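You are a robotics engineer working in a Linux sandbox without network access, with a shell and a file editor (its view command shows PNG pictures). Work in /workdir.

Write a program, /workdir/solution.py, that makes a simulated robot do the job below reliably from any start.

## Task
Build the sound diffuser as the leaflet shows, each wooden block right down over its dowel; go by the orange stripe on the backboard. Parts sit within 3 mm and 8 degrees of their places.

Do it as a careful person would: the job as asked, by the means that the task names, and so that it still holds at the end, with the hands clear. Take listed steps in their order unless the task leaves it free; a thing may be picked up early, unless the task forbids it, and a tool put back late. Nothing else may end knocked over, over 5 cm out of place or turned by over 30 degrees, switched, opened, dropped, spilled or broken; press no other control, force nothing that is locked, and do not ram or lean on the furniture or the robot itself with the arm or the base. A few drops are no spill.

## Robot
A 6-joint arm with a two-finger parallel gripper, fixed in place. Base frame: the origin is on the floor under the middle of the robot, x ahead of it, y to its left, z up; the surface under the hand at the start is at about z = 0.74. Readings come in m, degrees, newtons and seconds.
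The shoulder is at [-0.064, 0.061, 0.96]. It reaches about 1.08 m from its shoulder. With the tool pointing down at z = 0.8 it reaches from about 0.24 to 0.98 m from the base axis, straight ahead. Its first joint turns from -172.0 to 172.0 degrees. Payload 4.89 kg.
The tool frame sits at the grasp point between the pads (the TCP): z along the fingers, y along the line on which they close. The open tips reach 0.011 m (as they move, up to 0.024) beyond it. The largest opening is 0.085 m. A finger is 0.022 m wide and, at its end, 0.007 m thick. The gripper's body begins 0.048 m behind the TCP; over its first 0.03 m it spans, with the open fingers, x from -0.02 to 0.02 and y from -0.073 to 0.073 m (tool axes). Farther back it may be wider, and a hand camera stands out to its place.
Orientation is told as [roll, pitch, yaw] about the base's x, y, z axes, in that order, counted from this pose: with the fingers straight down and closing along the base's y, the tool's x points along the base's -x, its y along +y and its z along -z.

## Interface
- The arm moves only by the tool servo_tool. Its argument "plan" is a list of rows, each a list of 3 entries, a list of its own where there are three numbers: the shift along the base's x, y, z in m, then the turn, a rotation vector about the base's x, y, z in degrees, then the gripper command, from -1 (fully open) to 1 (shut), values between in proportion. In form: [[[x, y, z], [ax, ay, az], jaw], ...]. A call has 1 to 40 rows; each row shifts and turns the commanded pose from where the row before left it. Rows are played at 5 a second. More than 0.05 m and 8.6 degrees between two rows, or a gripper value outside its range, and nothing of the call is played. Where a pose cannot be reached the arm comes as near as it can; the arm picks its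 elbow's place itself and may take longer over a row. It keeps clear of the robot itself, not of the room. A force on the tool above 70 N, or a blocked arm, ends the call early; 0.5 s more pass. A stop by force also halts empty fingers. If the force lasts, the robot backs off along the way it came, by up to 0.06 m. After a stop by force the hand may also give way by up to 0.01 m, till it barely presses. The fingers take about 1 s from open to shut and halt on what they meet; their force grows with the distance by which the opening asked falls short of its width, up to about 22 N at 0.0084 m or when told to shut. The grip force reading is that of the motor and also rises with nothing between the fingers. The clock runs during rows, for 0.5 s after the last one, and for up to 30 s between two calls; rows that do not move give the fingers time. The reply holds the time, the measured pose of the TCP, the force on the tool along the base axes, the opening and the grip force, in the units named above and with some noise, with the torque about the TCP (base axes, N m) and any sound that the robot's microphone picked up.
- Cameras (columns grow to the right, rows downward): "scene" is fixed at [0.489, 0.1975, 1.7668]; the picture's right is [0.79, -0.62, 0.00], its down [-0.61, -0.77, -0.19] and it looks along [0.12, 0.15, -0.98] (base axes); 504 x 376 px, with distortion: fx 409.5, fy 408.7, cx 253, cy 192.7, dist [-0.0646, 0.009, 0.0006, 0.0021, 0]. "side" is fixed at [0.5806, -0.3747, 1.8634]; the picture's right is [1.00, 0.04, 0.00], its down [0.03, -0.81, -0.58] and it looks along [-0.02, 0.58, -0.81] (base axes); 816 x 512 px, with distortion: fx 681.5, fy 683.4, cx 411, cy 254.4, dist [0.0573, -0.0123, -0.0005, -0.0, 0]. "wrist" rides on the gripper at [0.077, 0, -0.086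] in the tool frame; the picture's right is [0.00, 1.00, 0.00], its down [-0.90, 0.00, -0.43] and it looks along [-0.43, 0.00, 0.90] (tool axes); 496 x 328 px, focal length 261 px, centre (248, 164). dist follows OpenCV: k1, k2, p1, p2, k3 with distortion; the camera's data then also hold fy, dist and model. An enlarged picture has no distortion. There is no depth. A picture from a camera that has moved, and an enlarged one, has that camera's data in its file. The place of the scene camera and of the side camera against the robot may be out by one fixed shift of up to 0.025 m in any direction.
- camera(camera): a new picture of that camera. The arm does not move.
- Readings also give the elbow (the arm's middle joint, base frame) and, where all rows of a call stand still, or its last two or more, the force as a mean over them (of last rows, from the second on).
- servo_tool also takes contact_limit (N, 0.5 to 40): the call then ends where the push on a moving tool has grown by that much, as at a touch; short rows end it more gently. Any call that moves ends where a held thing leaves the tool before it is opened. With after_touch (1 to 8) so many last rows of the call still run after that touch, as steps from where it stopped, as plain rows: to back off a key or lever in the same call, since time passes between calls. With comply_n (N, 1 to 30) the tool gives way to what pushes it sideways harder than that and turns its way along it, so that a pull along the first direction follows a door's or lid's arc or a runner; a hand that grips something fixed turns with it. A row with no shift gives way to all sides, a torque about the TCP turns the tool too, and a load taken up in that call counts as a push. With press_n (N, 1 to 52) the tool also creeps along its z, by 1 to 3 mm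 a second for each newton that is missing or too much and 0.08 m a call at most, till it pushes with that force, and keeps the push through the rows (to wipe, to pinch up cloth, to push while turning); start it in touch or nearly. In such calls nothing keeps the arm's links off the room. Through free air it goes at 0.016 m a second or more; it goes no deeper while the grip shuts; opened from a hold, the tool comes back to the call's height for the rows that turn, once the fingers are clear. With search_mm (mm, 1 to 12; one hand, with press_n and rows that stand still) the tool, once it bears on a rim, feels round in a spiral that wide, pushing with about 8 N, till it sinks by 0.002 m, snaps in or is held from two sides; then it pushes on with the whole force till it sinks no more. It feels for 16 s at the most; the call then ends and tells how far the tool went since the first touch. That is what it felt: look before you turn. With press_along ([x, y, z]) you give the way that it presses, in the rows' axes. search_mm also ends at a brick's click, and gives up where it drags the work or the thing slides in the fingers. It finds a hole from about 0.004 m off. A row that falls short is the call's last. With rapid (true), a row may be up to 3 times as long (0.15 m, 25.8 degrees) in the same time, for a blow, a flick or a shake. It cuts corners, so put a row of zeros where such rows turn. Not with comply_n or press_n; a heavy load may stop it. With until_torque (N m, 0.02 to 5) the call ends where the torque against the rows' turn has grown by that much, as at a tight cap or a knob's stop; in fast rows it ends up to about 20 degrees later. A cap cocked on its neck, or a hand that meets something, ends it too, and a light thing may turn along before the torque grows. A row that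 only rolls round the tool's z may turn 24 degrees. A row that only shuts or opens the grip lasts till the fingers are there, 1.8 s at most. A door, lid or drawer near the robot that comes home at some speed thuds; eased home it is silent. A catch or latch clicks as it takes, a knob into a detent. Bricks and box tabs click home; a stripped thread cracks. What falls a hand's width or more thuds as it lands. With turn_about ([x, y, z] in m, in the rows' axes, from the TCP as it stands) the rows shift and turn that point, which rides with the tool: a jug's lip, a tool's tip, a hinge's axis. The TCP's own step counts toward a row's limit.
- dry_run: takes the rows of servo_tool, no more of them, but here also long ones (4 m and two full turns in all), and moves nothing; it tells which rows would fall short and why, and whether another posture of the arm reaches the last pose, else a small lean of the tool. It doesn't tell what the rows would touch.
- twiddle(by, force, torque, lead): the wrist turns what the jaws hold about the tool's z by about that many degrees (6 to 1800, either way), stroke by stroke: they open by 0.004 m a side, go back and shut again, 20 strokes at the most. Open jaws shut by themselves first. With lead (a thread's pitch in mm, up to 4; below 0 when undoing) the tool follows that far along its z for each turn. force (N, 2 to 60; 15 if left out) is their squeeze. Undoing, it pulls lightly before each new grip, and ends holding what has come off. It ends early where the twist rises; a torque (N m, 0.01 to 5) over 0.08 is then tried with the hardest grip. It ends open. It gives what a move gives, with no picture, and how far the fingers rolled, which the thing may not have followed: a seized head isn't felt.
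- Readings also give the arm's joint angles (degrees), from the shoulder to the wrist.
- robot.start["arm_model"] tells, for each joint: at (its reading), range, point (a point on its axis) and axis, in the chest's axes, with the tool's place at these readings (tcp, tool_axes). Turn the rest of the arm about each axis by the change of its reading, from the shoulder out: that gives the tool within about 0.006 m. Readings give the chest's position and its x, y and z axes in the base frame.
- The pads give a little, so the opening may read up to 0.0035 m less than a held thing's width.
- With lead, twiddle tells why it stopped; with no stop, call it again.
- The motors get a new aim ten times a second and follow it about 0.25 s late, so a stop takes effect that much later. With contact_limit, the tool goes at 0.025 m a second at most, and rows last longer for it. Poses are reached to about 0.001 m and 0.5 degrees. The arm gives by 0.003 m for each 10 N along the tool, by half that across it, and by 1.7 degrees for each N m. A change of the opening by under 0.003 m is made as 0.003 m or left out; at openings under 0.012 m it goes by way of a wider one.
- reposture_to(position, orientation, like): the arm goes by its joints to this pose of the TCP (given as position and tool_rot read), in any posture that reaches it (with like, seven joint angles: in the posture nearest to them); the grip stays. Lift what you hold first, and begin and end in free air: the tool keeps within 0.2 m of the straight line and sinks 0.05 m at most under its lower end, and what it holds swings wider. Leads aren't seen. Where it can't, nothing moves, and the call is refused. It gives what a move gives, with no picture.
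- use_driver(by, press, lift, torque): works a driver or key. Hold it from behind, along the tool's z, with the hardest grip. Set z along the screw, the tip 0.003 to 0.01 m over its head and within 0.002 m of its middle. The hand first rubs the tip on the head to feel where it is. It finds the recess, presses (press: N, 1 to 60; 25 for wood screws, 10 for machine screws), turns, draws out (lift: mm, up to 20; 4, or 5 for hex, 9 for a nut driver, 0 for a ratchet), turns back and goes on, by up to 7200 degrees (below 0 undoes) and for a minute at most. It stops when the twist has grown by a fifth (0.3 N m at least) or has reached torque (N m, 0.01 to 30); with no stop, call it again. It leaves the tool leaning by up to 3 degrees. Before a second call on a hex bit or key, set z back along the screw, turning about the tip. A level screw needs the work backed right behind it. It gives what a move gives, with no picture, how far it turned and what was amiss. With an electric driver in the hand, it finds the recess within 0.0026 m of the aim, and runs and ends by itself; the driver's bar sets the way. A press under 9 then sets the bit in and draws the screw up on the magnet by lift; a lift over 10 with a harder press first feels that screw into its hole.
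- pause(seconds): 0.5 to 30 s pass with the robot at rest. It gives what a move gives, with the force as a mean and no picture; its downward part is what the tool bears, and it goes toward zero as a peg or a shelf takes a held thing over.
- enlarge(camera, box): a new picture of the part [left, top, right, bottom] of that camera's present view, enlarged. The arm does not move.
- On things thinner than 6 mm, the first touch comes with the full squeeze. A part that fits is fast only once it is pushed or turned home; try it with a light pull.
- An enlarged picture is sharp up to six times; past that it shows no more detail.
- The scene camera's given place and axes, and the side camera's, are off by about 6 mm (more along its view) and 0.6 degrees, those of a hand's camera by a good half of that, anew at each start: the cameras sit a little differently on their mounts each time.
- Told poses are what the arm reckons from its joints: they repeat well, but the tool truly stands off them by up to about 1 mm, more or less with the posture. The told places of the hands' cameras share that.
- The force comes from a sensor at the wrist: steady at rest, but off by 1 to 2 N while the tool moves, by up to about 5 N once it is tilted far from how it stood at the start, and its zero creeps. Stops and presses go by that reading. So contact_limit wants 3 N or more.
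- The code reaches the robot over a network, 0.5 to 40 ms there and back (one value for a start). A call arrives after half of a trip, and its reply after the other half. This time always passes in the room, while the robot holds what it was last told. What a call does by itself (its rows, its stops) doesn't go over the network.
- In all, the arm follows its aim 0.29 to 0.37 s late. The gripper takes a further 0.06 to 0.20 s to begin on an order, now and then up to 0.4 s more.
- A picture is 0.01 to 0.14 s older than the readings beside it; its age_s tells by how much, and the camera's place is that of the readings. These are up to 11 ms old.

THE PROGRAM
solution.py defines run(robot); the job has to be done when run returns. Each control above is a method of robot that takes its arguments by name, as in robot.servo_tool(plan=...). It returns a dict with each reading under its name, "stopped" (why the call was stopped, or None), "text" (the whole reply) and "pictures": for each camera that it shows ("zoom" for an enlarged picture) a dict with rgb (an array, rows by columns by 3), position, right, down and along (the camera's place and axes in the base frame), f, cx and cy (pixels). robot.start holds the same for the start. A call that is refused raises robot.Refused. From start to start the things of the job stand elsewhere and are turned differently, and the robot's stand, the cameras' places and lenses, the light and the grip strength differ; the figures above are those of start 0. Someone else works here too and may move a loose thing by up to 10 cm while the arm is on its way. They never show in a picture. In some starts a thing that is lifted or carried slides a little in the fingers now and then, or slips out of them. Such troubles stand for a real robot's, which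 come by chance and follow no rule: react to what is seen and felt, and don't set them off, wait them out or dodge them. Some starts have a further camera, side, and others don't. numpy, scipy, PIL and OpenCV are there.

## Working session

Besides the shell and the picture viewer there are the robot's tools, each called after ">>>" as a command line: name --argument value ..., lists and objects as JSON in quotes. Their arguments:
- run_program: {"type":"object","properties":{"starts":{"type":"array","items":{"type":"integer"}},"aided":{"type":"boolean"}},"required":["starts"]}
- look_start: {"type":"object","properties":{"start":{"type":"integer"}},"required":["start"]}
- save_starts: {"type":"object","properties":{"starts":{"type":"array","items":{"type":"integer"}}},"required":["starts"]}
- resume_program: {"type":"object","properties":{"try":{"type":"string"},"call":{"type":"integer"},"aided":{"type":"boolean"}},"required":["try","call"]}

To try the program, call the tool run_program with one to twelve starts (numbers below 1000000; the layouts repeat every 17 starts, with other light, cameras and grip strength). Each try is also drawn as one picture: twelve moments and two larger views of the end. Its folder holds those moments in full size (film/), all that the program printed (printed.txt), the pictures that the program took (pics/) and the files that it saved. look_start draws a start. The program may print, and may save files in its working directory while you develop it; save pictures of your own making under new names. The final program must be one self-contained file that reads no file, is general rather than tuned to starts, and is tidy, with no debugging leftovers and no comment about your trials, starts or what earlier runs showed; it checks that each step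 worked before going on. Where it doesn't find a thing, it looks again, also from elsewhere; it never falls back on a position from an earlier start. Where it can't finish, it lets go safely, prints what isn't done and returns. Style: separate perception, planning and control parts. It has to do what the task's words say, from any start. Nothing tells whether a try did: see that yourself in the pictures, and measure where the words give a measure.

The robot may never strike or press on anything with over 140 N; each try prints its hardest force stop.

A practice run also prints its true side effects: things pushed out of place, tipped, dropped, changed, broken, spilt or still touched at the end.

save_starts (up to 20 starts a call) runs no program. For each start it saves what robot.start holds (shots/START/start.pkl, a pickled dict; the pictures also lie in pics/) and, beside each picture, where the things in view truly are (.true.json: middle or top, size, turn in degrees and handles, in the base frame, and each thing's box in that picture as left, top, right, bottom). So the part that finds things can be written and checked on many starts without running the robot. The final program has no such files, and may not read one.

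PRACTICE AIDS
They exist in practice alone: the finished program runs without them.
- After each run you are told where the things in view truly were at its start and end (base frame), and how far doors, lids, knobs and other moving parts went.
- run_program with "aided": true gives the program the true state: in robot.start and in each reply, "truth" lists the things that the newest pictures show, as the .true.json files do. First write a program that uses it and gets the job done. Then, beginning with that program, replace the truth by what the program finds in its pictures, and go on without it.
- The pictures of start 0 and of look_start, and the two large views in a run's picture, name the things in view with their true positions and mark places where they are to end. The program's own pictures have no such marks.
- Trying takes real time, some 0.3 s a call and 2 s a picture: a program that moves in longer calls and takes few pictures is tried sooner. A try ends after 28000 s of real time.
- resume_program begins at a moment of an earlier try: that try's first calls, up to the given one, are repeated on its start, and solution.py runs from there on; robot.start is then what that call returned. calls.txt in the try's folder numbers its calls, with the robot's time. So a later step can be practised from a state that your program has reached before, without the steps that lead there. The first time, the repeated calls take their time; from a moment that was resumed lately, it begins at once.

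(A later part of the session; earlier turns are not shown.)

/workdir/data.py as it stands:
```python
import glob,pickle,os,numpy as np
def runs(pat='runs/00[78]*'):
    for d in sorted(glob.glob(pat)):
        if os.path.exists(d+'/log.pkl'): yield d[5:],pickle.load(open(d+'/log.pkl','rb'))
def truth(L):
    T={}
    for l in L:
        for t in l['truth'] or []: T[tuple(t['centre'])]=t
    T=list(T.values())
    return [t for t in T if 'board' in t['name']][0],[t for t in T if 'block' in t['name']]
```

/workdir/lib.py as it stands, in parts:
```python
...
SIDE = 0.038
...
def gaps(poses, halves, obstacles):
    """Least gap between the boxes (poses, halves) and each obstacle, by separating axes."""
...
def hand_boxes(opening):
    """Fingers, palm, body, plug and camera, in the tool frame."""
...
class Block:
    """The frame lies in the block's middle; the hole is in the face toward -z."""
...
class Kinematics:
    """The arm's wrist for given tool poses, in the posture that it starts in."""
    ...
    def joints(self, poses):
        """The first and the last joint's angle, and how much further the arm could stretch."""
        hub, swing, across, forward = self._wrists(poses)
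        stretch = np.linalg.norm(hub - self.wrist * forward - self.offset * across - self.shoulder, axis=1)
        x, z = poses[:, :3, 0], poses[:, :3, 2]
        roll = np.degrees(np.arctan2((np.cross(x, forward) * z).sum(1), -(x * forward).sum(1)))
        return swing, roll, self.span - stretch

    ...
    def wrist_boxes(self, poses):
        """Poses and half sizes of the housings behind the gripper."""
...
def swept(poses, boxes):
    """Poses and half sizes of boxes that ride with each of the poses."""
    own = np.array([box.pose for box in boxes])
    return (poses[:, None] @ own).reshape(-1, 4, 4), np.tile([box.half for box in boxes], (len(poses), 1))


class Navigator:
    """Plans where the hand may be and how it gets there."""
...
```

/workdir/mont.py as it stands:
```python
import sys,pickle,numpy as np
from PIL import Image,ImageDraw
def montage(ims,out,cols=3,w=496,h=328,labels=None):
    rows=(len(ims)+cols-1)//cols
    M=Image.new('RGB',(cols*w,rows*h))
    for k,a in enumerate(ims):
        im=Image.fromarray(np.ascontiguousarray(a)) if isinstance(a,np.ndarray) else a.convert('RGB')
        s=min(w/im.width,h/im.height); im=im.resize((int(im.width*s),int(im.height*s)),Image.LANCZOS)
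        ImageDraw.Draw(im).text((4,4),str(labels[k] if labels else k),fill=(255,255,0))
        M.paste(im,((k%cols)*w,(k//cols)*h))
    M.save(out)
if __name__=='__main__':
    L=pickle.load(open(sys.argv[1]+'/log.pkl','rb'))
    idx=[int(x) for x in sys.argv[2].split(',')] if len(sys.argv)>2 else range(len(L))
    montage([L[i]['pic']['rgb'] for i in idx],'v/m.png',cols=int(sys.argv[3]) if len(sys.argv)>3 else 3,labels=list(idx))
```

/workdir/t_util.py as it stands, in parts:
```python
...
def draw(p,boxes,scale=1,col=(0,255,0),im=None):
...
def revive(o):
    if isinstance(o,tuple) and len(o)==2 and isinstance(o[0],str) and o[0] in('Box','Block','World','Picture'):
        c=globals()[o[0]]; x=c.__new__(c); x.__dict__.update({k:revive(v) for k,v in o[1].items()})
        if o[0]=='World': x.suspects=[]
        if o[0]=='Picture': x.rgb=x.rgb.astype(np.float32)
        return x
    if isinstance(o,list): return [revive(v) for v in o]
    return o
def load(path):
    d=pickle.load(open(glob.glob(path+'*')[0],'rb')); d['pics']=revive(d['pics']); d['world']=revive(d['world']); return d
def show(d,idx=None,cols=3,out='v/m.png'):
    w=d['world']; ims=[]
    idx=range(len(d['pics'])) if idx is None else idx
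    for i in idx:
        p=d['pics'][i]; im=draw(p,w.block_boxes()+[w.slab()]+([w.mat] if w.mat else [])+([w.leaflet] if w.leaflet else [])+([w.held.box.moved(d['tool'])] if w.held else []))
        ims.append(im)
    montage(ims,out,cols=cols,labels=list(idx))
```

```bash
cd /workdir; cat src/f_eyes.py src/z_debug.py src/z_drop.py t_util.py summ.py; ls runs/019_start49
```

```text
# ======================================================================================
# Perception: taking pictures and keeping the beliefs up to date
# ======================================================================================

BOARD_FOUND = 0.47  # merit


def tool_pose(reply):
    axes = Rotation.from_euler("xyz", reply["tool_rot"], degrees=True).as_matrix()
    return make_pose(reply["position"], axes @ FINGERS_DOWN)


class Eyes:
    """Takes pictures from where the arm stands and works them into the world."""

    def __init__(self, robot, hand, world):
        self.robot, self.hand, self.world = robot, hand, world
        self.rng = np.random.default_rng(0)
        self.lens = Picture(robot.start["pictures"]["wrist"]).moved(inverse(tool_pose(robot.start)))
        self.room_cameras = [name for name in robot.start["pictures"] if name != "wrist"]
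        self.mount, self.cast = np.eye(4), np.zeros(2)

    def room_picture(self, camera):
        return Picture(self.robot.camera(camera=camera)["pictures"][camera])

    def zoom_box(self, points):
        size = self.lens.size
        pixels = self.lens.moved(self.hand.pose).project(points)[0].clip(0, size)
        half = size / 2 * np.clip((np.ptp(pixels, axis=0) / size).max(), 0.25, 1.0)
        middle = np.clip((pixels.min(0) + pixels.max(0)) / 2, half, size - half)
        return [int(value) for value in np.r_[np.ceil(middle - half), np.floor(middle + half)]]

    def picture(self, box=None, held_hides=True):
        """A picture of the wrist camera, enlarged round a box if one is given."""
        if box is None:
            shot = self.robot.camera(camera="wrist")["pictures"]["wrist"]
        else:
            shot = self.robot.enlarge(camera="wrist", box=self.zoom_box(box.corners()))["pictures"]["zoom"]
        near = [part.grown(0.0005) for part in finger_boxes(round(self.hand.opening, 3))]
        if held_hides and self.world.held:
            near.append(self.world.held.box.grown(0.002))
        picture = Picture(shot, [part.moved(self.hand.pose) for part in near], self.cast)
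        picture.pose = picture.pose @ self.mount
        return picture

    def guess_board(self, picture, least_merit=0.25):
        """A first pose of the backboard from any one picture, or None; it gives a first cast, too."""
        pose, merit, cast = spot_board(picture, self.rng)
        DEBUG("guess", pose if pose is None else pose[:3, 3], merit, cast)
        if merit < least_merit:
            return None
        self.cast = cast
        return pose

    def calibrate(self, pictures):
        """Finds the backboard in each picture, and from that the camera's mount and cast."""
        fits = []
        for picture in pictures:
            pose, merit = search_board([picture], {}, self.world.board, 0.02, 4, self.rng, False)
            DEBUG("calib", merit)
            if merit > BOARD_FOUND:
                fits.append((picture, pose))
        if len(fits) < max(4, len(pictures) - 2):
            return False
        mount, board, miss = fit_mount(*zip(*fits))
        DEBUG("mount", mount, board, miss)
        if miss > 0.6:
            return False
        self.mount, self.world.board = self.mount @ mount, board
        self.cast = self.cast + colour_cast(pictures, board)
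        return True

    def update_board(self, pictures, spread=0.0):
        """Follows the backboard, searching within a spread if it has moved. Tells if it shows."""
        world = self.world
        screens = [block.box for block in world.loose]
        pose, merit = track_board(pictures, world.seated, world.board, screens=screens)
        for reach, swing in ((0.012, 6.0), (0.13, 45.0), (0.13, 180.0)):
            if merit < BOARD_FOUND and reach <= spread:
                pose, merit = search_board(pictures[:4], world.seated, world.board, reach, swing, self.rng)
        DEBUG("board", pose, merit)
        if merit >= BOARD_FOUND:
            world.board = pose
        return merit >= BOARD_FOUND

    def update_held(self):
        """Measures how the block sits in the fingers. Tells if it shows there."""
        world, to_tool = self.world, inverse(self.hand.pose)
        picture = self.picture(world.held.box.grown(0.012).moved(self.hand.pose), held_hides=False)
        screens = [box.moved(to_tool) for box in world.screens()]
        held, merit = fit_held(world.held, picture.moved(to_tool), screens)
        DEBUG("held", held, merit, picture.moved(to_tool), screens)
        if merit > UNLIKELY:
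            world.held = held
        return merit > UNLIKELY

    def update_block(self, block):
        """Measures one loose block from close by. Tells if it is still there."""
        pictures, screens = [self.picture(block.box.grown(0.015))], self.world.screens(but=block)
        found, merit = track_block(block, pictures, screens, stiffness=(0.5,) * 6)
        DEBUG("block", block, found, merit)
        if merit < LIKELY:
            self.forget(block)
            return False
        block.pose = levelled(found.pose)
        self.find_hole(block, pictures)
        return True

    def forget(self, block):
        self.world.loose.remove(block)
        self.world.vacated.append(block.pose)

    def find_hole(self, block, pictures):
        """Turns a block's frame so that its foot is the end with the hole, if the pictures tell."""
        evidence = hole_side(block, pictures, self.world.screens(but=block))
        if abs(evidence) > 5:
            block.hole_known = True
            if evidence < 0:
                block.pose = block.pose @ UPSIDE_DOWN

    def all_in_place(self, picture):
        """Whether each loose block that the picture should show is there."""
        for block in self.world.loose:
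            if picture.shows(block.centre[None])[0]:
                screens = self.world.screens(but=block)
                merit, shown = rate_block(block, [picture], screens)
                if shown > 0.6 and merit < UNLIKELY and track_block(block, [picture], screens)[1] < LIKELY:
                    DEBUG("gone", block, merit, shown)
                    self.forget(block)
                    return False
        return True

    def check_seated(self, cells, pictures):
        """Counts blocks that the pictures show off their seats as loose again. Tells if all sit well.

        While a block is missing, it may be lying on a seated one and hiding it.
        """
        world, count = self.world, len(self.world.seated)
        nothing_hides = not any(map(world.missing, KINDS))
        for cell in cells:
            seat, screens = world.seat(cell), world.screens(but=cell)
            found, merit = track_block(seat, pictures, screens, stiffness=(0.2,) * 6)
            shown = rate_block(seat, pictures, screens)[1]
            DEBUG("seated", cell, found, merit, shown)
            if shown > 0.5 and merit > LIKELY and not sits_well(found, seat):
                world.unseat(cell).pose = found.pose
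            elif shown > 0.5 and merit < ABSENT and nothing_hides:
                del world.seated[cell]
        return len(world.seated) == count

    def find_missing(self, pictures):
        """Looks for the blocks that aren't accounted for. Tells if it found any.

        One may have come down right over its own dowel.
        """
        world = self.world
        found = find_blocks(pictures, world, self.rng) if any(map(world.missing, KINDS)) else []
        for block in found:
            seats = [cell for cell in world.open_cells(block.kind) if sits_well(block, world.seat(cell))]
            if seats:
                world.seated[seats[0]] = block.kind
            else:
                world.loose.append(block)
        return bool(found)

    def take_stock(self, pictures):
        """Checks each known block against the pictures and looks for the missing ones."""
        world = self.world
        for block in list(world.loose):
            found, merit = track_block(block, pictures, world.screens(but=block))
            if merit > LIKELY:
                block.pose = found.pose
            else:
                world.loose.remove(block)
        world.suspects = []
        found_some = self.find_missing(pictures)
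        if not self.check_seated(list(world.seated), pictures) or found_some:
            self.find_missing(pictures)
        for block in world.loose:
            block.pose = levelled(track_block(block, pictures, world.screens(but=block))[0].pose)
            self.find_hole(block, pictures)


# ---------------- debug (not in the final program) ----------------
import pickle, time, sys
np.set_printoptions(precision=2, suppress=True, linewidth=220)
_LOG = open("dbg.txt", "w"); _J = {}; _N = {"calls": 0, "dump": 0}; _RECENT = []
def _p(*a): print(f"[{_N['calls']}]", *a, file=_LOG, flush=True)
def _strip(p):
    q = copy.copy(p); q.rgb = p.rgb.astype(np.uint8); q._maps = {}; return q
_HELD = []
def _plain(o):
    if isinstance(o, (Box, Block, World, Picture)): return (type(o).__name__, {k: _plain(v) for k, v in vars(o).items() if k != "suspects"})
    if isinstance(o, list): return [_plain(v) for v in o]
    return o
def _dump(tag, pics):
    _N["dump"] += 1
    plain = _plain
    if _N["dump"] > 24: return
    j = _J["job"]
    pickle.dump(dict(pics=plain([_strip(p) for p in pics]), world=plain(j.world), tool=j.hand.pose, truth=_J.get("all"), start=_J["start"]), open(f"d{_N['dump']:02d}_{tag}.pkl", "wb"))
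    _p("dump", _N["dump"], tag)
def _near(block):
    T = [t for t in _J.get("all", []) if "block" in t["name"]]
    if not T: return ""
    t = min(T, key=lambda t: np.linalg.norm(block.centre - t["centre"]))
    return f"err{(block.centre - t['centre']) * 1000} tilt{t.get('tilt', 0)}"
def DEBUG(tag, *a):
    j = _J["job"]; w = j.world
    if tag == "seed": _p(f"seed {a[0]} {a[1]*1000} v{a[2]:.2f} m{a[4]:.2f} tilt{a[3].tilt:.0f}", _near(a[3]))
    elif tag == "hole":
        if a[4] > 0.07: _p(f"hole {a[0].kind} tilt{a[0].tilt:.0f} end{a[1]} facing{a[2]:.2f} size{a[3]:.1f} darker{a[4]:.2f}")
    elif tag == "residual":
        if np.linalg.norm(a[0]) > 2.2: _p("residual", *a)
    elif tag == "calib": _p(f"calib {a[0]:.2f}")
    elif tag == "mount": _p("mount", a[0][:3, 3] * 1000, turn_vector(a[0][:3, :3]), "board", a[1][:3, 3] * 1000, f"{heading(a[1][:3,0]):.2f} miss {a[2]:.2f}")
    elif tag == "board": _p(f"board m{a[1]:.2f} moved", (a[0] - w.board)[:2, 3] * 1000, f"{wrap(heading(a[0][:3,0]) - heading(w.board[:3,0])):.2f}")
    elif tag == "held":
        _HELD.append((_N["calls"], w.held.kind, w.held.pose, a[0].pose, a[1], _plain(_strip(a[2])), _plain(a[3]))) if len(_HELD) < 120 else 0
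        _p(f"held m{a[1]:.2f}", a[0].centre * 1000, turn_vector(a[0].pose[:3, :3] @ FINGERS_DOWN), "change", (a[0].centre - w.held.centre) * 1000)
    elif tag == "block": _p(f"block m{a[2]:.2f} change", (a[1].centre - a[0].centre) * 1000, turn_vector(a[1].pose[:3, :3] @ a[0].pose[:3, :3].T))
    elif tag == "gone": _p("gone", a[0].kind, a[0].centre, a[1:], _near(a[0]))
    elif tag == "seated": _p("seated", a[0], f"m{a[2]:.2f} shown{a[3]:.2f}", np.array(misfit(a[1], w.seat(a[0]))) * [1000, 1000, 1, 1])
    elif tag == "plan":
        g = a[0]
        _p("plan none" if g is None else f"PLAN {g.block.kind} {g.block.centre*1000} tilt{g.block.tilt:.0f} pitch{angle_between(g.held.pose[:3,2], -UP):.0f} open{g.opening} cost{a[1]:.1f} cpu{time.process_time():.0f}")
    elif tag == "leaflet": _p("leaflet", [(r and (round(r.doubt, 2), "".join(r.plan[c][0] for c in CELLS))) for r in a])
    elif tag == "survey":
        _p("survey: missing", [w.missing(k) for k in KINDS], "mat", w.mat.half * 2000, f"{heading(w.mat.pose[:3,0]):.0f} cpu{time.process_time():.0f}")
        for b in w.loose:
            if _near(b) and len(w.seated) == 0 or b.tilt > 3: _p("   ", b.kind, b.centre * 1000, f"tilt{b.tilt:.0f}", _near(b))
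        _dump("survey", a[0])
    elif tag == "lineup": _p("lineup", a[0].mean(0) * 1000, f"max {np.abs(a[0][:, :2]).max()*1000:.2f}")
    elif tag in ("lowered", "pressed"): _p(tag, f"{a[0]*1000:.1f}", j.hand.force)
    else: _p(tag, *a)
class _Spy:
    def __init__(s, r): s._r = r; s.start = r.start; s.Refused = r.Refused
    def __getattr__(s, name):
        f = getattr(s._r, name)
        def call(**k):
            r = f(**k); _N["calls"] += 1; _J["text"] = r.get("text")
            if r.get("truth"):
                old = [t for t in _J.get("all", []) if all(np.linalg.norm(np.subtract(t["centre"], u["centre"])) > 0.02 for u in r["truth"])]
                _J["all"] = r["truth"] + old
            if r.get("stopped"): _p("STOPPED", r["stopped"].replace("the force on the tool changed by as much as was asked; the commanded pose now lies on the row's line, as far along as the tool got", "contact")[:150], r["position"], r["contact_force"], r["torque"], r["width"])
            return r
        return call
_init, _picture, _sinit, _run = Job.__init__, Eyes.picture, Setback.__init__, run
def _i(s, robot): _J["job"] = s; _init(s, robot)
def _pic(s, *a, **k):
    p = _picture(s, *a, **k); _RECENT.append(p); del _RECENT[:-4]; return p
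def _s(s, text): _sinit(s, text); _p("SETBACK", text); _dump("setback", _RECENT)
Job.__init__, Eyes.picture, Setback.__init__ = _i, _pic, _s
def run(robot):
    _J["start"] = {k: v for k, v in robot.start.items() if k != "pictures"}
    try: _run(_Spy(robot))
    finally: pickle.dump(_HELD, open("held.pkl", "wb")); _p(f"END cpu{time.process_time():.0f}")

_DROP = np.random.default_rng(int(time.time() * 1000) % 2**32); _carry, _play = Job.carry_over, Hand._play
def _c(s, tool):
    if _DROP.random() < 0.3 and _N.setdefault("drops", 0) < 6:
        _N["drops"] += 1
        def play(h, rows, **k):
            Hand._play = _play
            n = int(_DROP.integers(len(rows) // 2 if _DROP.random() < 0.6 else 1, max(len(rows) - 3, 2))); h.jaw = -0.15
            _p("FORCED DROP", s.world.held.kind, n, len(rows))
            _play(h, rows[:n] + [[r[0], r[1], h.jaw] for r in rows[n:n + 3]] + h._rows(4))
            raise Setback("dropped on purpose")
        Hand._play = play
    _carry(s, tool)
Job.carry_over = _c
from lib import *
from data import *
from mont import montage
np.set_printoptions(precision=2,suppress=True,linewidth=200)
def true_board(b): 
    R=turn([0,0,b['yaw']]); return make_pose(np.array([*b['centre'][:2],0.769])+R@[0,0.004,0],R)
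def kind_of(t): return KINDS[int(round(t['size'][2]/0.025))-1]
def mkpic(l,mount=np.eye(4),cast=(0,0)):
    tool=make_pose(l['p'],l['R'])
    p=Picture(l['pic'],[b.grown(0.001).moved(tool) for b in finger_boxes(l['width'])] if l['cam']=='wrist' else [],cast)
    if l['cam']=='wrist': p.pose=p.pose@mount
    return p
def draw(p,boxes,scale=1,col=(0,255,0),im=None):
    if im is None: im=cv2.resize(np.clip(p.rgb,0,255).astype(np.uint8),None,fx=scale,fy=scale,interpolation=cv2.INTER_CUBIC)
    for b in boxes:
        u,d=p.project(b.corners()); u=u*scale-0.5
        if d.min()<0.01: continue
        eye=carry(inverse(b.pose),p.position)
        for i in range(8):
            for j in range(i):
                df=CORNERS[i]!=CORNERS[j]
                if df.sum()==1 and ((eye*CORNERS[i]>b.half)&~df).any():
                    cv2.line(im,tuple(int(v) for v in np.clip(u[i]*16,-1e6,1e6)),tuple(int(v) for v in np.clip(u[j]*16,-1e6,1e6)),col,1,cv2.LINE_AA,4)
    return im
CAL=pickle.load(open('cal.pkl','rb'))
def revive(o):
    if isinstance(o,tuple) and len(o)==2 and isinstance(o[0],str) and o[0] in('Box','Block','World','Picture'):
        c=globals()[o[0]]; x=c.__new__(c); x.__dict__.update({k:revive(v) for k,v in o[1].items()})
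        if o[0]=='World': x.suspects=[]
        if o[0]=='Picture': x.rgb=x.rgb.astype(np.float32)
        return x
    if isinstance(o,list): return [revive(v) for v in o]
    return o
def load(path):
    d=pickle.load(open(glob.glob(path+'*')[0],'rb')); d['pics']=revive(d['pics']); d['world']=revive(d['world']); return d
def show(d,idx=None,cols=3,out='v/m.png'):
    w=d['world']; ims=[]
    idx=range(len(d['pics'])) if idx is None else idx
    for i in idx:
        p=d['pics'][i]; im=draw(p,w.block_boxes()+[w.slab()]+([w.mat] if w.mat else [])+([w.leaflet] if w.leaflet else [])+([w.held.box.moved(d['tool'])] if w.held else []))
        ims.append(im)
    montage(ims,out,cols=cols,labels=list(idx))
import sys,glob,re
for d in sorted(glob.glob('runs/'+sys.argv[1]+'*')):
    T=open(d+'/dbg.txt').read().split('\n')
    g=lambda pat:[m for l in T for m in re.findall(pat,l)]
    f=lambda v:' '.join(v)
    print('==',d,T[-2]); 
    print(' mount',f(g(r'mount (.*) board')),'| calib min',min(g(r'calib (\S+)') or ['-']))
    print(' lowered',f(g(r'(?:lowered|(?=pressed)) ?(pressed \S+|\S+)')).replace('pressed ','P'))
    m=sorted(map(float,g(r'board m(\S+)'))); print(' board merits',m[:6],'held',sorted(map(float,g(r'held m(\S+)')))[:4],'block',sorted(map(float,g(r'block m(\d\S+)')))[:4])
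    print(' pitches',f(g(r'pitch(\d+)')))
    n=0
    for l in T:
        if re.search('SETBACK(?! dropped)|STOPPED(?!.*contact)|missing (?!.0, 0, 0, 0)|residual|plan none|FORCED',l) and n<int(sys.argv[2] if len(sys.argv)>2 else 14): print('  ',l[:190]); n+=1
calls.txt
d01_survey.pkl
d02_setback.pkl
d03_survey.pkl
d04_setback.pkl
d05_survey.pkl
d06_setback.pkl
d07_survey.pkl
d08_setback.pkl
d09_survey.pkl
d10_setback.pkl
d11_survey.pkl
d12_setback.pkl
d13_survey.pkl
d14_setback.pkl
d15_setback.pkl
d16_survey.pkl
d17_setback.pkl
dbg.txt
film
film.png
held.pkl
pics
printed.txt
solution.py
```

```bash
cd /workdir; grep -n "" runs/019_start49/dbg.txt | grep -v "seed\|hole" | sed -n '/\[28[0-9]\]/,$p' | cut -c1-200 | head -170
```

```text
176:[281] held m0.98 [ 3.15 -0.03 17.89] [ -0.02 -36.5    0.04] change [-0.06  0.   -0.33]
177:[282] board m0.77 moved [0.2  0.06] 0.01
178:[284] held m0.97 [ 2.7  -0.05 17.61] [ -0.03 -38.33   0.06] change [-0.45 -0.02 -0.28]
179:[287] held m0.96 [ 2.98  0.2  19.07] [  0.04 -30.4    0.01] change [0.28 0.25 1.46]
180:[289] held m0.95 [ 2.47  0.06 18.66] [  0.02 -31.11  -0.  ] change [-0.51 -0.14 -0.4 ]
181:[291] board m0.87 moved [-0.04  0.09] -0.10
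182:[292] held m0.97 [ 3.18  0.17 17.52] [  0.   -36.8    0.07] change [ 0.72  0.11 -1.15]
183:[294] held m0.98 [ 2.73  0.05 17.9 ] [ -0.01 -36.81   0.06] change [-0.45 -0.12  0.38]
184:[295] board m0.79 moved [ 0.06 -0.3 ] 0.03
185:[297] held m0.97 [ 2.74 -0.16 17.4 ] [ -0.04 -38.5    0.04] change [ 0.01 -0.21 -0.5 ]
186:[300] held m0.94 [ 2.52  0.26 18.89] [  0.05 -31.84   0.  ] change [-0.22  0.42  1.49]
187:[301] held m0.94 [ 2.8   0.28 18.95] [  0.06 -30.02  -0.01] change [0.28 0.02 0.06]
188:[303] board m0.87 moved [0.09 0.01] 0.03
189:[304] held m0.95 [ 3.15  0.24 17.84] [  0.01 -34.65   0.07] change [ 0.35 -0.05 -1.1 ]
190:[306] held m0.97 [ 2.65  0.12 18.04] [ -0.01 -36.37   0.07] change [-0.51 -0.12  0.2 ]
191:[307] board m0.80 moved [ 0.07 -0.05] -0.00
192:[307] lineup [ 0.93  0.25 -0.24] max 1.01
193:[309] held m0.97 [ 2.91  0.15 17.84] [  0.01 -36.77   0.07] change [ 0.26  0.04 -0.2 ]
194:[310] board m0.79 moved [-0.   -0.11] -0.06
195:[312] held m0.97 [ 2.67  0.16 17.62] [  0.   -37.73   0.08] change [-0.24  0.01 -0.23]
196:[315] held m0.94 [ 2.46  0.19 18.3 ] [ -0.01 -34.53   0.07] change [-0.21  0.02  0.69]
197:[316] held m0.93 [ 2.56  0.2  18.03] [  0.   -34.92   0.05] change [ 0.1   0.01 -0.28]
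198:[316] FORCED DROP cream 24 31
199:[317] SETBACK dropped on purpose
200:[317] dump 10 setback
201:[339] board m0.65 moved [-0.25  0.67] 0.03
203:[339] seated (2, 3) m0.67 shown7.08 [0.19 0.65 0.   1.1 ]
204:[339] seated (0, 2) m0.64 shown7.65 [0.55 0.81 0.08 1.52]
207:[339] survey: missing [0, 0, 0, 0] mat [326. 698.  11.] 45 cpu75
208:[339]     cream [567.52 551.48 788.71] tilt90 err[0.52 0.48 0.71] tilt90
209:[339] dump 11 survey
210:[339] PLAN cream [567.52 551.48 788.71] tilt90 pitch75 open0.056 cost69.7 cpu76
211:[344] block m0.93 change [ 0.01 -0.   -0.18] [-0.07  0.21  0.18]
212:[346] grip 0.0384
213:[348] held m0.90 [ 1.76 -0.47 24.14] [ -0.11 -74.18   0.09] change [-0.63 -0.14  0.58]
214:[348] FORCED DROP cream 23 31
215:[349] SETBACK dropped on purpose
216:[349] dump 12 setback
217:[371] board m0.66 moved [0.04 0.09] -0.04
219:[371] seated (2, 3) m0.68 shown7.08 [0.14 0.92 0.07 1.25]
220:[371] seated (0, 2) m0.63 shown7.67 [0.65 1.17 0.03 1.51]
225:[371] survey: missing [0, 0, 0, 0] mat [326. 698.  11.] 45 cpu81
226:[371]     cream [455.09 549.31 764.08] tilt180 err[1.09 0.31 1.08] tilt180
227:[371] dump 13 survey
228:[371] PLAN cream [455.09 549.31 764.08] tilt180 pitch127 open0.056 cost78.1 cpu90
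229:[376] block m0.66 change [-0.37 -0.78 -0.07] [-0.16 -0.14  0.02]
230:[378] grip 0.0384
231:[380] held m0.86 [ 4.96  0.18 15.46] [   0.04 -129.29   -0.04] change [-0.12  0.33 -1.71]
232:[383] held m0.94 [ 5.01  0.03 15.73] [  -0.01 -130.65   -0.04] change [ 0.05 -0.15  0.27]
233:[386] STOPPED stopped in row 10: contact [0.4162, 0.613, 0.78] [1.0, -0.9, 0.5] [0.02, 0.08, -0.01] 0.0384
234:[387] held m0.95 [ 4.78  0.02 15.51] [  -0.01 -129.98   -0.03] change [-0.23 -0.01 -0.22]
235:[389] PLAN cream [422.81 600.94 771.38] tilt89 pitch38 open0.056 cost8.4 cpu96
236:[394] block m0.89 change [ 0.9  -1.3  -1.02] [0.85 0.5  0.11]
237:[396] grip 0.0384
238:[398] held m0.95 [ 1.44 -0.09 18.19] [ -0.01 -35.98  -0.03] change [ 0.62  0.25 -0.84]
239:[400] board m0.88 moved [-0.04 -0.48] 0.04
240:[401] held m0.96 [ 2.49  0.17 17.58] [  0.01 -36.9    0.05] change [ 1.05  0.26 -0.61]
241:[403] held m0.97 [ 2.4  -0.07 16.96] [ -0.   -37.77  -0.02] change [-0.08 -0.24 -0.62]
242:[404] board m0.80 moved [ 0.35 -0.3 ] -0.02
243:[406] held m0.95 [ 2.15  0.18 17.1 ] [  0.03 -38.4   -0.01] change [-0.25  0.25  0.13]
244:[407] residual [ 1.73 -0.68  5.36] [-0.11 -0.76 -0.37] {}
245:[407] SETBACK the arm didn't get where it should
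246:[407] dump 14 setback
247:[408] residual [-2.5   1.2  -5.17] [-0.21  1.    0.04] {}
248:[408] SETBACK the arm didn't get where it should
249:[408] dump 15 setback
250:[429] board m0.60 moved [-0.27  0.7 ] 0.00
266:[429] seated (2, 3) m0.65 shown6.38 [0.23 0.77 0.01 0.98]
267:[429] seated (0, 2) m0.63 shown6.29 [0.7  0.88 0.15 1.43]
268:[429] survey: missing [0, 1, 0, 0] mat [326. 694.  11.] 45 cpu107
269:[429] crash Traceback (most recent call last):
270:  File "solution.py", line 2249, in run
271:    job.build()
272:    ~~~~~~~~~^^
273:  File "solution.py", line 2209, in build
274:    self.recover()
275:    ~~~~~~~~~~~~^^
276:  File "solution.py", line 2202, in recover
277:    self.survey()
278:    ~~~~~~~~~~~^^
279:  File "solution.py", line 1990, in survey
280:    DEBUG("survey", pictures)
281:    ~~~~~^^^^^^^^^^^^^^^^^^^^
282:  File "solution.py", line 2305, in DEBUG
283:    _dump("survey", a[0])
284:    ~~~~~^^^^^^^^^^^^^^^^
285:  File "solution.py", line 2274, in _dump
286:    pickle.dump(dict(pics=plain([_strip(p) for p in pics]), world=plain(j.world), tool=j.hand.pose, truth=_J.get("all"), start=_J["start"]), open(f"d{_N['dump']:02d}_{tag}.pkl", "wb"))
287:    ~~~~~~~~~~~^^^^^^^^^^^^^^^^^^^^^^^^^^^^^^^^^^^^^^^^^^^^^^^^^^^^^^^^^^^^^^^^^^^^^^^^^^^^^^^^^^^^^^^^^^^^^^^^^^^^^^^^^^^^^^^^^^^^^^^^^^^^^^^^^^^^^^^^^^^^^^^^^^^^^^^^^^^^^^^^^^^^^^^^^
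288:_pickle.PicklingError: Can't pickle <class '<run_path>.Block'>: import of module '<run_path>' failed
289:
290:[430] held m0.46 [-4.17  0.16 15.96] [  0.03 -32.56  -0.01] change [-6.32 -0.02 -1.14]
291:[433] held m0.42 [10.4  -0.07 19.77] [ -0.   -34.07  -0.03] change [14.57 -0.24  3.82]
292:[435] held m0.63 [25.95 -0.25 28.08] [ -0.06 -16.93  -0.02] change [15.55 -0.18  8.31]
293:[438] held m0.56 [24.4  -0.4  28.27] [-0.07 -9.96 -0.08] change [-1.56 -0.15  0.2 ]
294:[440] STOPPED stopped in row 5: contact [0.4022, 0.6658, 0.8026] [0.0, -0.6, 0.2] [0.1, -0.02, 0.03] 0.0388
295:[441] held m0.65 [24.18 -0.41 32.34] [-0.03 -9.19 -0.08] change [-0.22 -0.01  4.07]
296:[441] SETBACK the block met something on its way down
297:[441] END cpu108
```

```bash
cd /workdir; cat > /tmp/s.py <<'E'
import sys; sys.path.insert(0,'/workdir')
from t_util import *
d=load('runs/019_start49/d14'); show(d,cols=2); print(d['tool'], d['world'].held.pose, d['world'].seated)
E
python3 /tmp/s.py
```

```text
[[-0.31 -0.85  0.42  0.42]
 [-0.53  0.52  0.67  0.59]
 [-0.79 -0.01 -0.62  0.81]
 [ 0.    0.    0.    1.  ]] [[-0.78  0.    0.62  0.  ]
 [ 0.    1.    0.    0.  ]
 [-0.62  0.   -0.78  0.02]
 [ 0.    0.    0.    1.  ]] {(2, 3): 'cream', (0, 2): 'cream'}
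```

View /workdir/v/m.png

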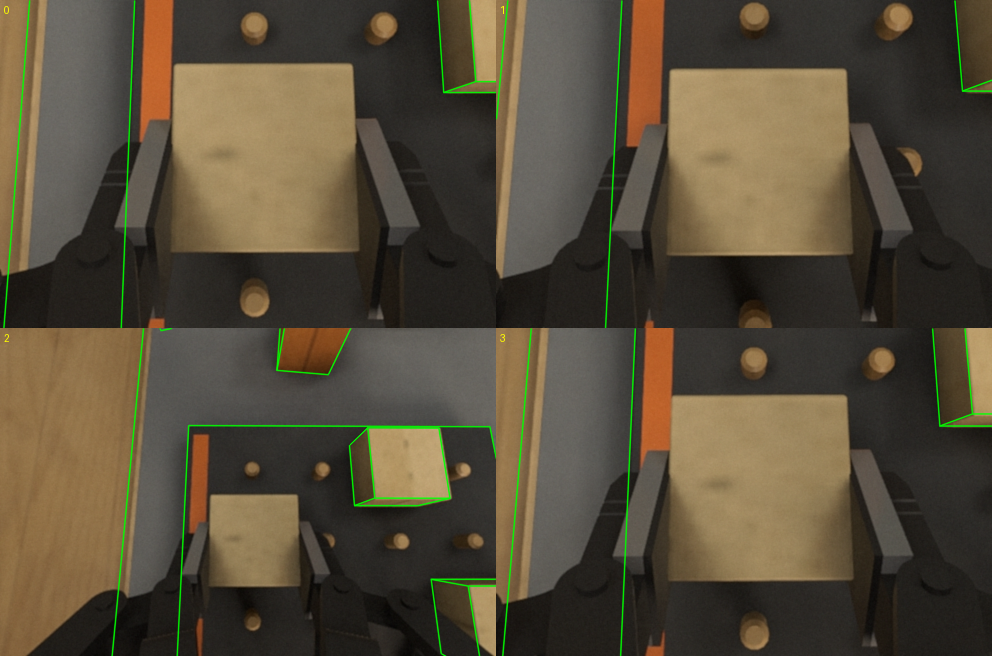

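```bash
cd /workdir; sed -n '275,445p' runs/019_start49/calls.txt | cut -c1-170 | grep -v "enlarge\|camera" | head -90
```

```text
275 588.1 s servo_tool
277 595.1 s servo_tool
280 597.3 s servo_tool
283 599.2 s servo_tool
285 606.4 s servo_tool
288 607.8 s servo_tool
290 614.8 s servo_tool
293 617.0 s servo_tool
296 618.9 s servo_tool
298 626.1 s servo_tool
302 633.2 s servo_tool
305 635.5 s servo_tool
308 636.9 s servo_tool
311 638.7 s servo_tool
313 646.0 s servo_tool
317 653.1 s servo_tool
318 655.5 s servo_tool
319 657.6 s servo_tool
320 661.5 s servo_tool
322 665.4 s servo_tool
324 669.2 s servo_tool
326 673.1 s servo_tool
328 677.0 s servo_tool
330 680.9 s servo_tool
332 684.7 s servo_tool
334 688.6 s servo_tool
336 692.5 s servo_tool
338 696.4 s servo_tool
340 708.6 s servo_tool
341 710.7 s servo_tool
343 714.6 s servo_tool
345 717.9 s servo_tool
346 719.8 s servo_tool
347 721.8 s servo_tool
349 728.7 s servo_tool
350 731.4 s servo_tool
351 733.4 s servo_tool
352 740.1 s servo_tool
354 744.0 s servo_tool
356 747.9 s servo_tool
358 751.7 s servo_tool
360 755.6 s servo_tool
362 759.5 s servo_tool
364 763.4 s servo_tool
366 767.2 s servo_tool
368 771.1 s servo_tool
370 775.0 s servo_tool
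372 794.1 s servo_tool
373 796.2 s servo_tool
375 802.0 s servo_tool
377 805.1 s servo_tool
378 807.1 s servo_tool
379 809.2 s servo_tool
381 816.4 s servo_tool
384 817.8 s servo_tool
385 820.0 s servo_tool
386 822.5 s servo_tool
388 824.2 s servo_tool
389 827.3 s servo_tool
390 837.2 s servo_tool
391 839.0 s servo_tool
393 844.2 s servo_tool
395 847.9 s servo_tool
396 849.8 s servo_tool
397 851.6 s servo_tool
399 858.6 s servo_tool
402 860.9 s servo_tool
405 862.7 s servo_tool
407 870.0 s servo_tool
408 872.8 s servo_tool
409 874.3 s servo_tool
410 881.0 s servo_tool
412 884.8 s servo_tool
414 888.7 s servo_tool
416 892.6 s servo_tool
418 896.5 s servo_tool
420 900.4 s servo_tool
422 904.2 s servo_tool
424 908.1 s servo_tool
426 912.0 s servo_tool
428 915.9 s servo_tool
431 933.2 s servo_tool
434 934.8 s servo_tool
436 939.1 s servo_tool
439 940.6 s servo_tool
440 942.1 s servo_tool
```

```bash
cd /workdir; cat > /tmp/s.py <<'E'
import sys; sys.path.insert(0,'/workdir')
from t_util import *
d=load('runs/019_start49/d14'); w=d['world']; T=d['tool']
K=Kinematics(d['start']); N=Navigator(K,w)
hb=hand_boxes(SIDE)+[w.held.box]
for b in w.loose:
    g=gaps(*swept(T[None],hb),[b.box]); gw=gaps(*K.wrist_boxes(T[None]),[b.box])
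    if min(g.min(),gw.min())<0.05: print(b.kind,b.centre*1000,b.tilt,g*1000,gw*1000)
print('mat',gaps(*swept(T[None],hb),[w.mat])*1000, gaps(*K.wrist_boxes(T[None]),[w.mat])*1000)
print(K.joints(T[None]))
for t in d['truth']:
    if 'block' in t['name']: print(t['name'],np.array(t['centre'])*1000,t.get('tilt'),t['size'][2])
H=pickle.load(open('runs/019_start49/held.pkl','rb'))
ims=[]
for h in H[-8:]:
    p=revive(h[5]); ims.append(draw(p,[Block(h[1],h[3]).box]))
montage(ims,'v/m.png',cols=3,labels=[h[0] for h in H[-8:]])
E
python3 /tmp/s.py
```

```text
orange [498.04 654.81 776.78] 0.00011459665254114654 [42.74] [201.77]
mat [27.13] [117.41]
(array([43.42]), array([-9.98]), array([0.39]))
diffuser block [429. 603. 773.] 94 0.025
diffuser block [727. 334. 763.] 0 0.025
diffuser block [682. 584. 781.] 0 0.025
diffuser block [349. 711. 776.] 0 0.05
diffuser block [598. 611. 781.] 0 0.025
diffuser block [680. 381. 776.] 0 0.05
diffuser block [498. 654. 776.] 0 0.05
diffuser block [781. 373. 776.] 0 0.05
diffuser block [846. 342. 788.] 0 0.075
diffuser block [409. 800. 788.] 0 0.075
diffuser block [468. 720. 788.] 0 0.075
diffuser block [735. 453. 788.] 0 0.075
diffuser block [840. 441. 801.] 0 0.1
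diffuser block [909. 406. 801.] 0 0.1
diffuser block [501. 838. 801.] 0 0.1
diffuser block [569. 527. 814.] 1 0.025
diffuser block [454. 549. 799.] 180 0.025
diffuser block [454. 549. 763.] 180 0.025
diffuser block [567. 551. 821.] 90 0.025
diffuser block [567. 551. 788.] 90 0.025
diffuser block [513. 606. 838.] 90 0.025
diffuser block [513. 607. 770.] 90 0.025
diffuser block [595. 514. 821.] 151 0.025
diffuser block [595. 514. 789.] 151 0.025
diffuser block [542. 637. 823.] 148 0.025
diffuser block [542. 637. 772.] 148 0.025
diffuser block [598. 611. 821.] 0 0.025
diffuser block [414. 694. 826.] 0 0.025
diffuser block [413. 694. 764.] 0 0.025
diffuser block [753. 266. 784.] 0 0.025
diffuser block [753. 266. 764.] 0 0.025
```

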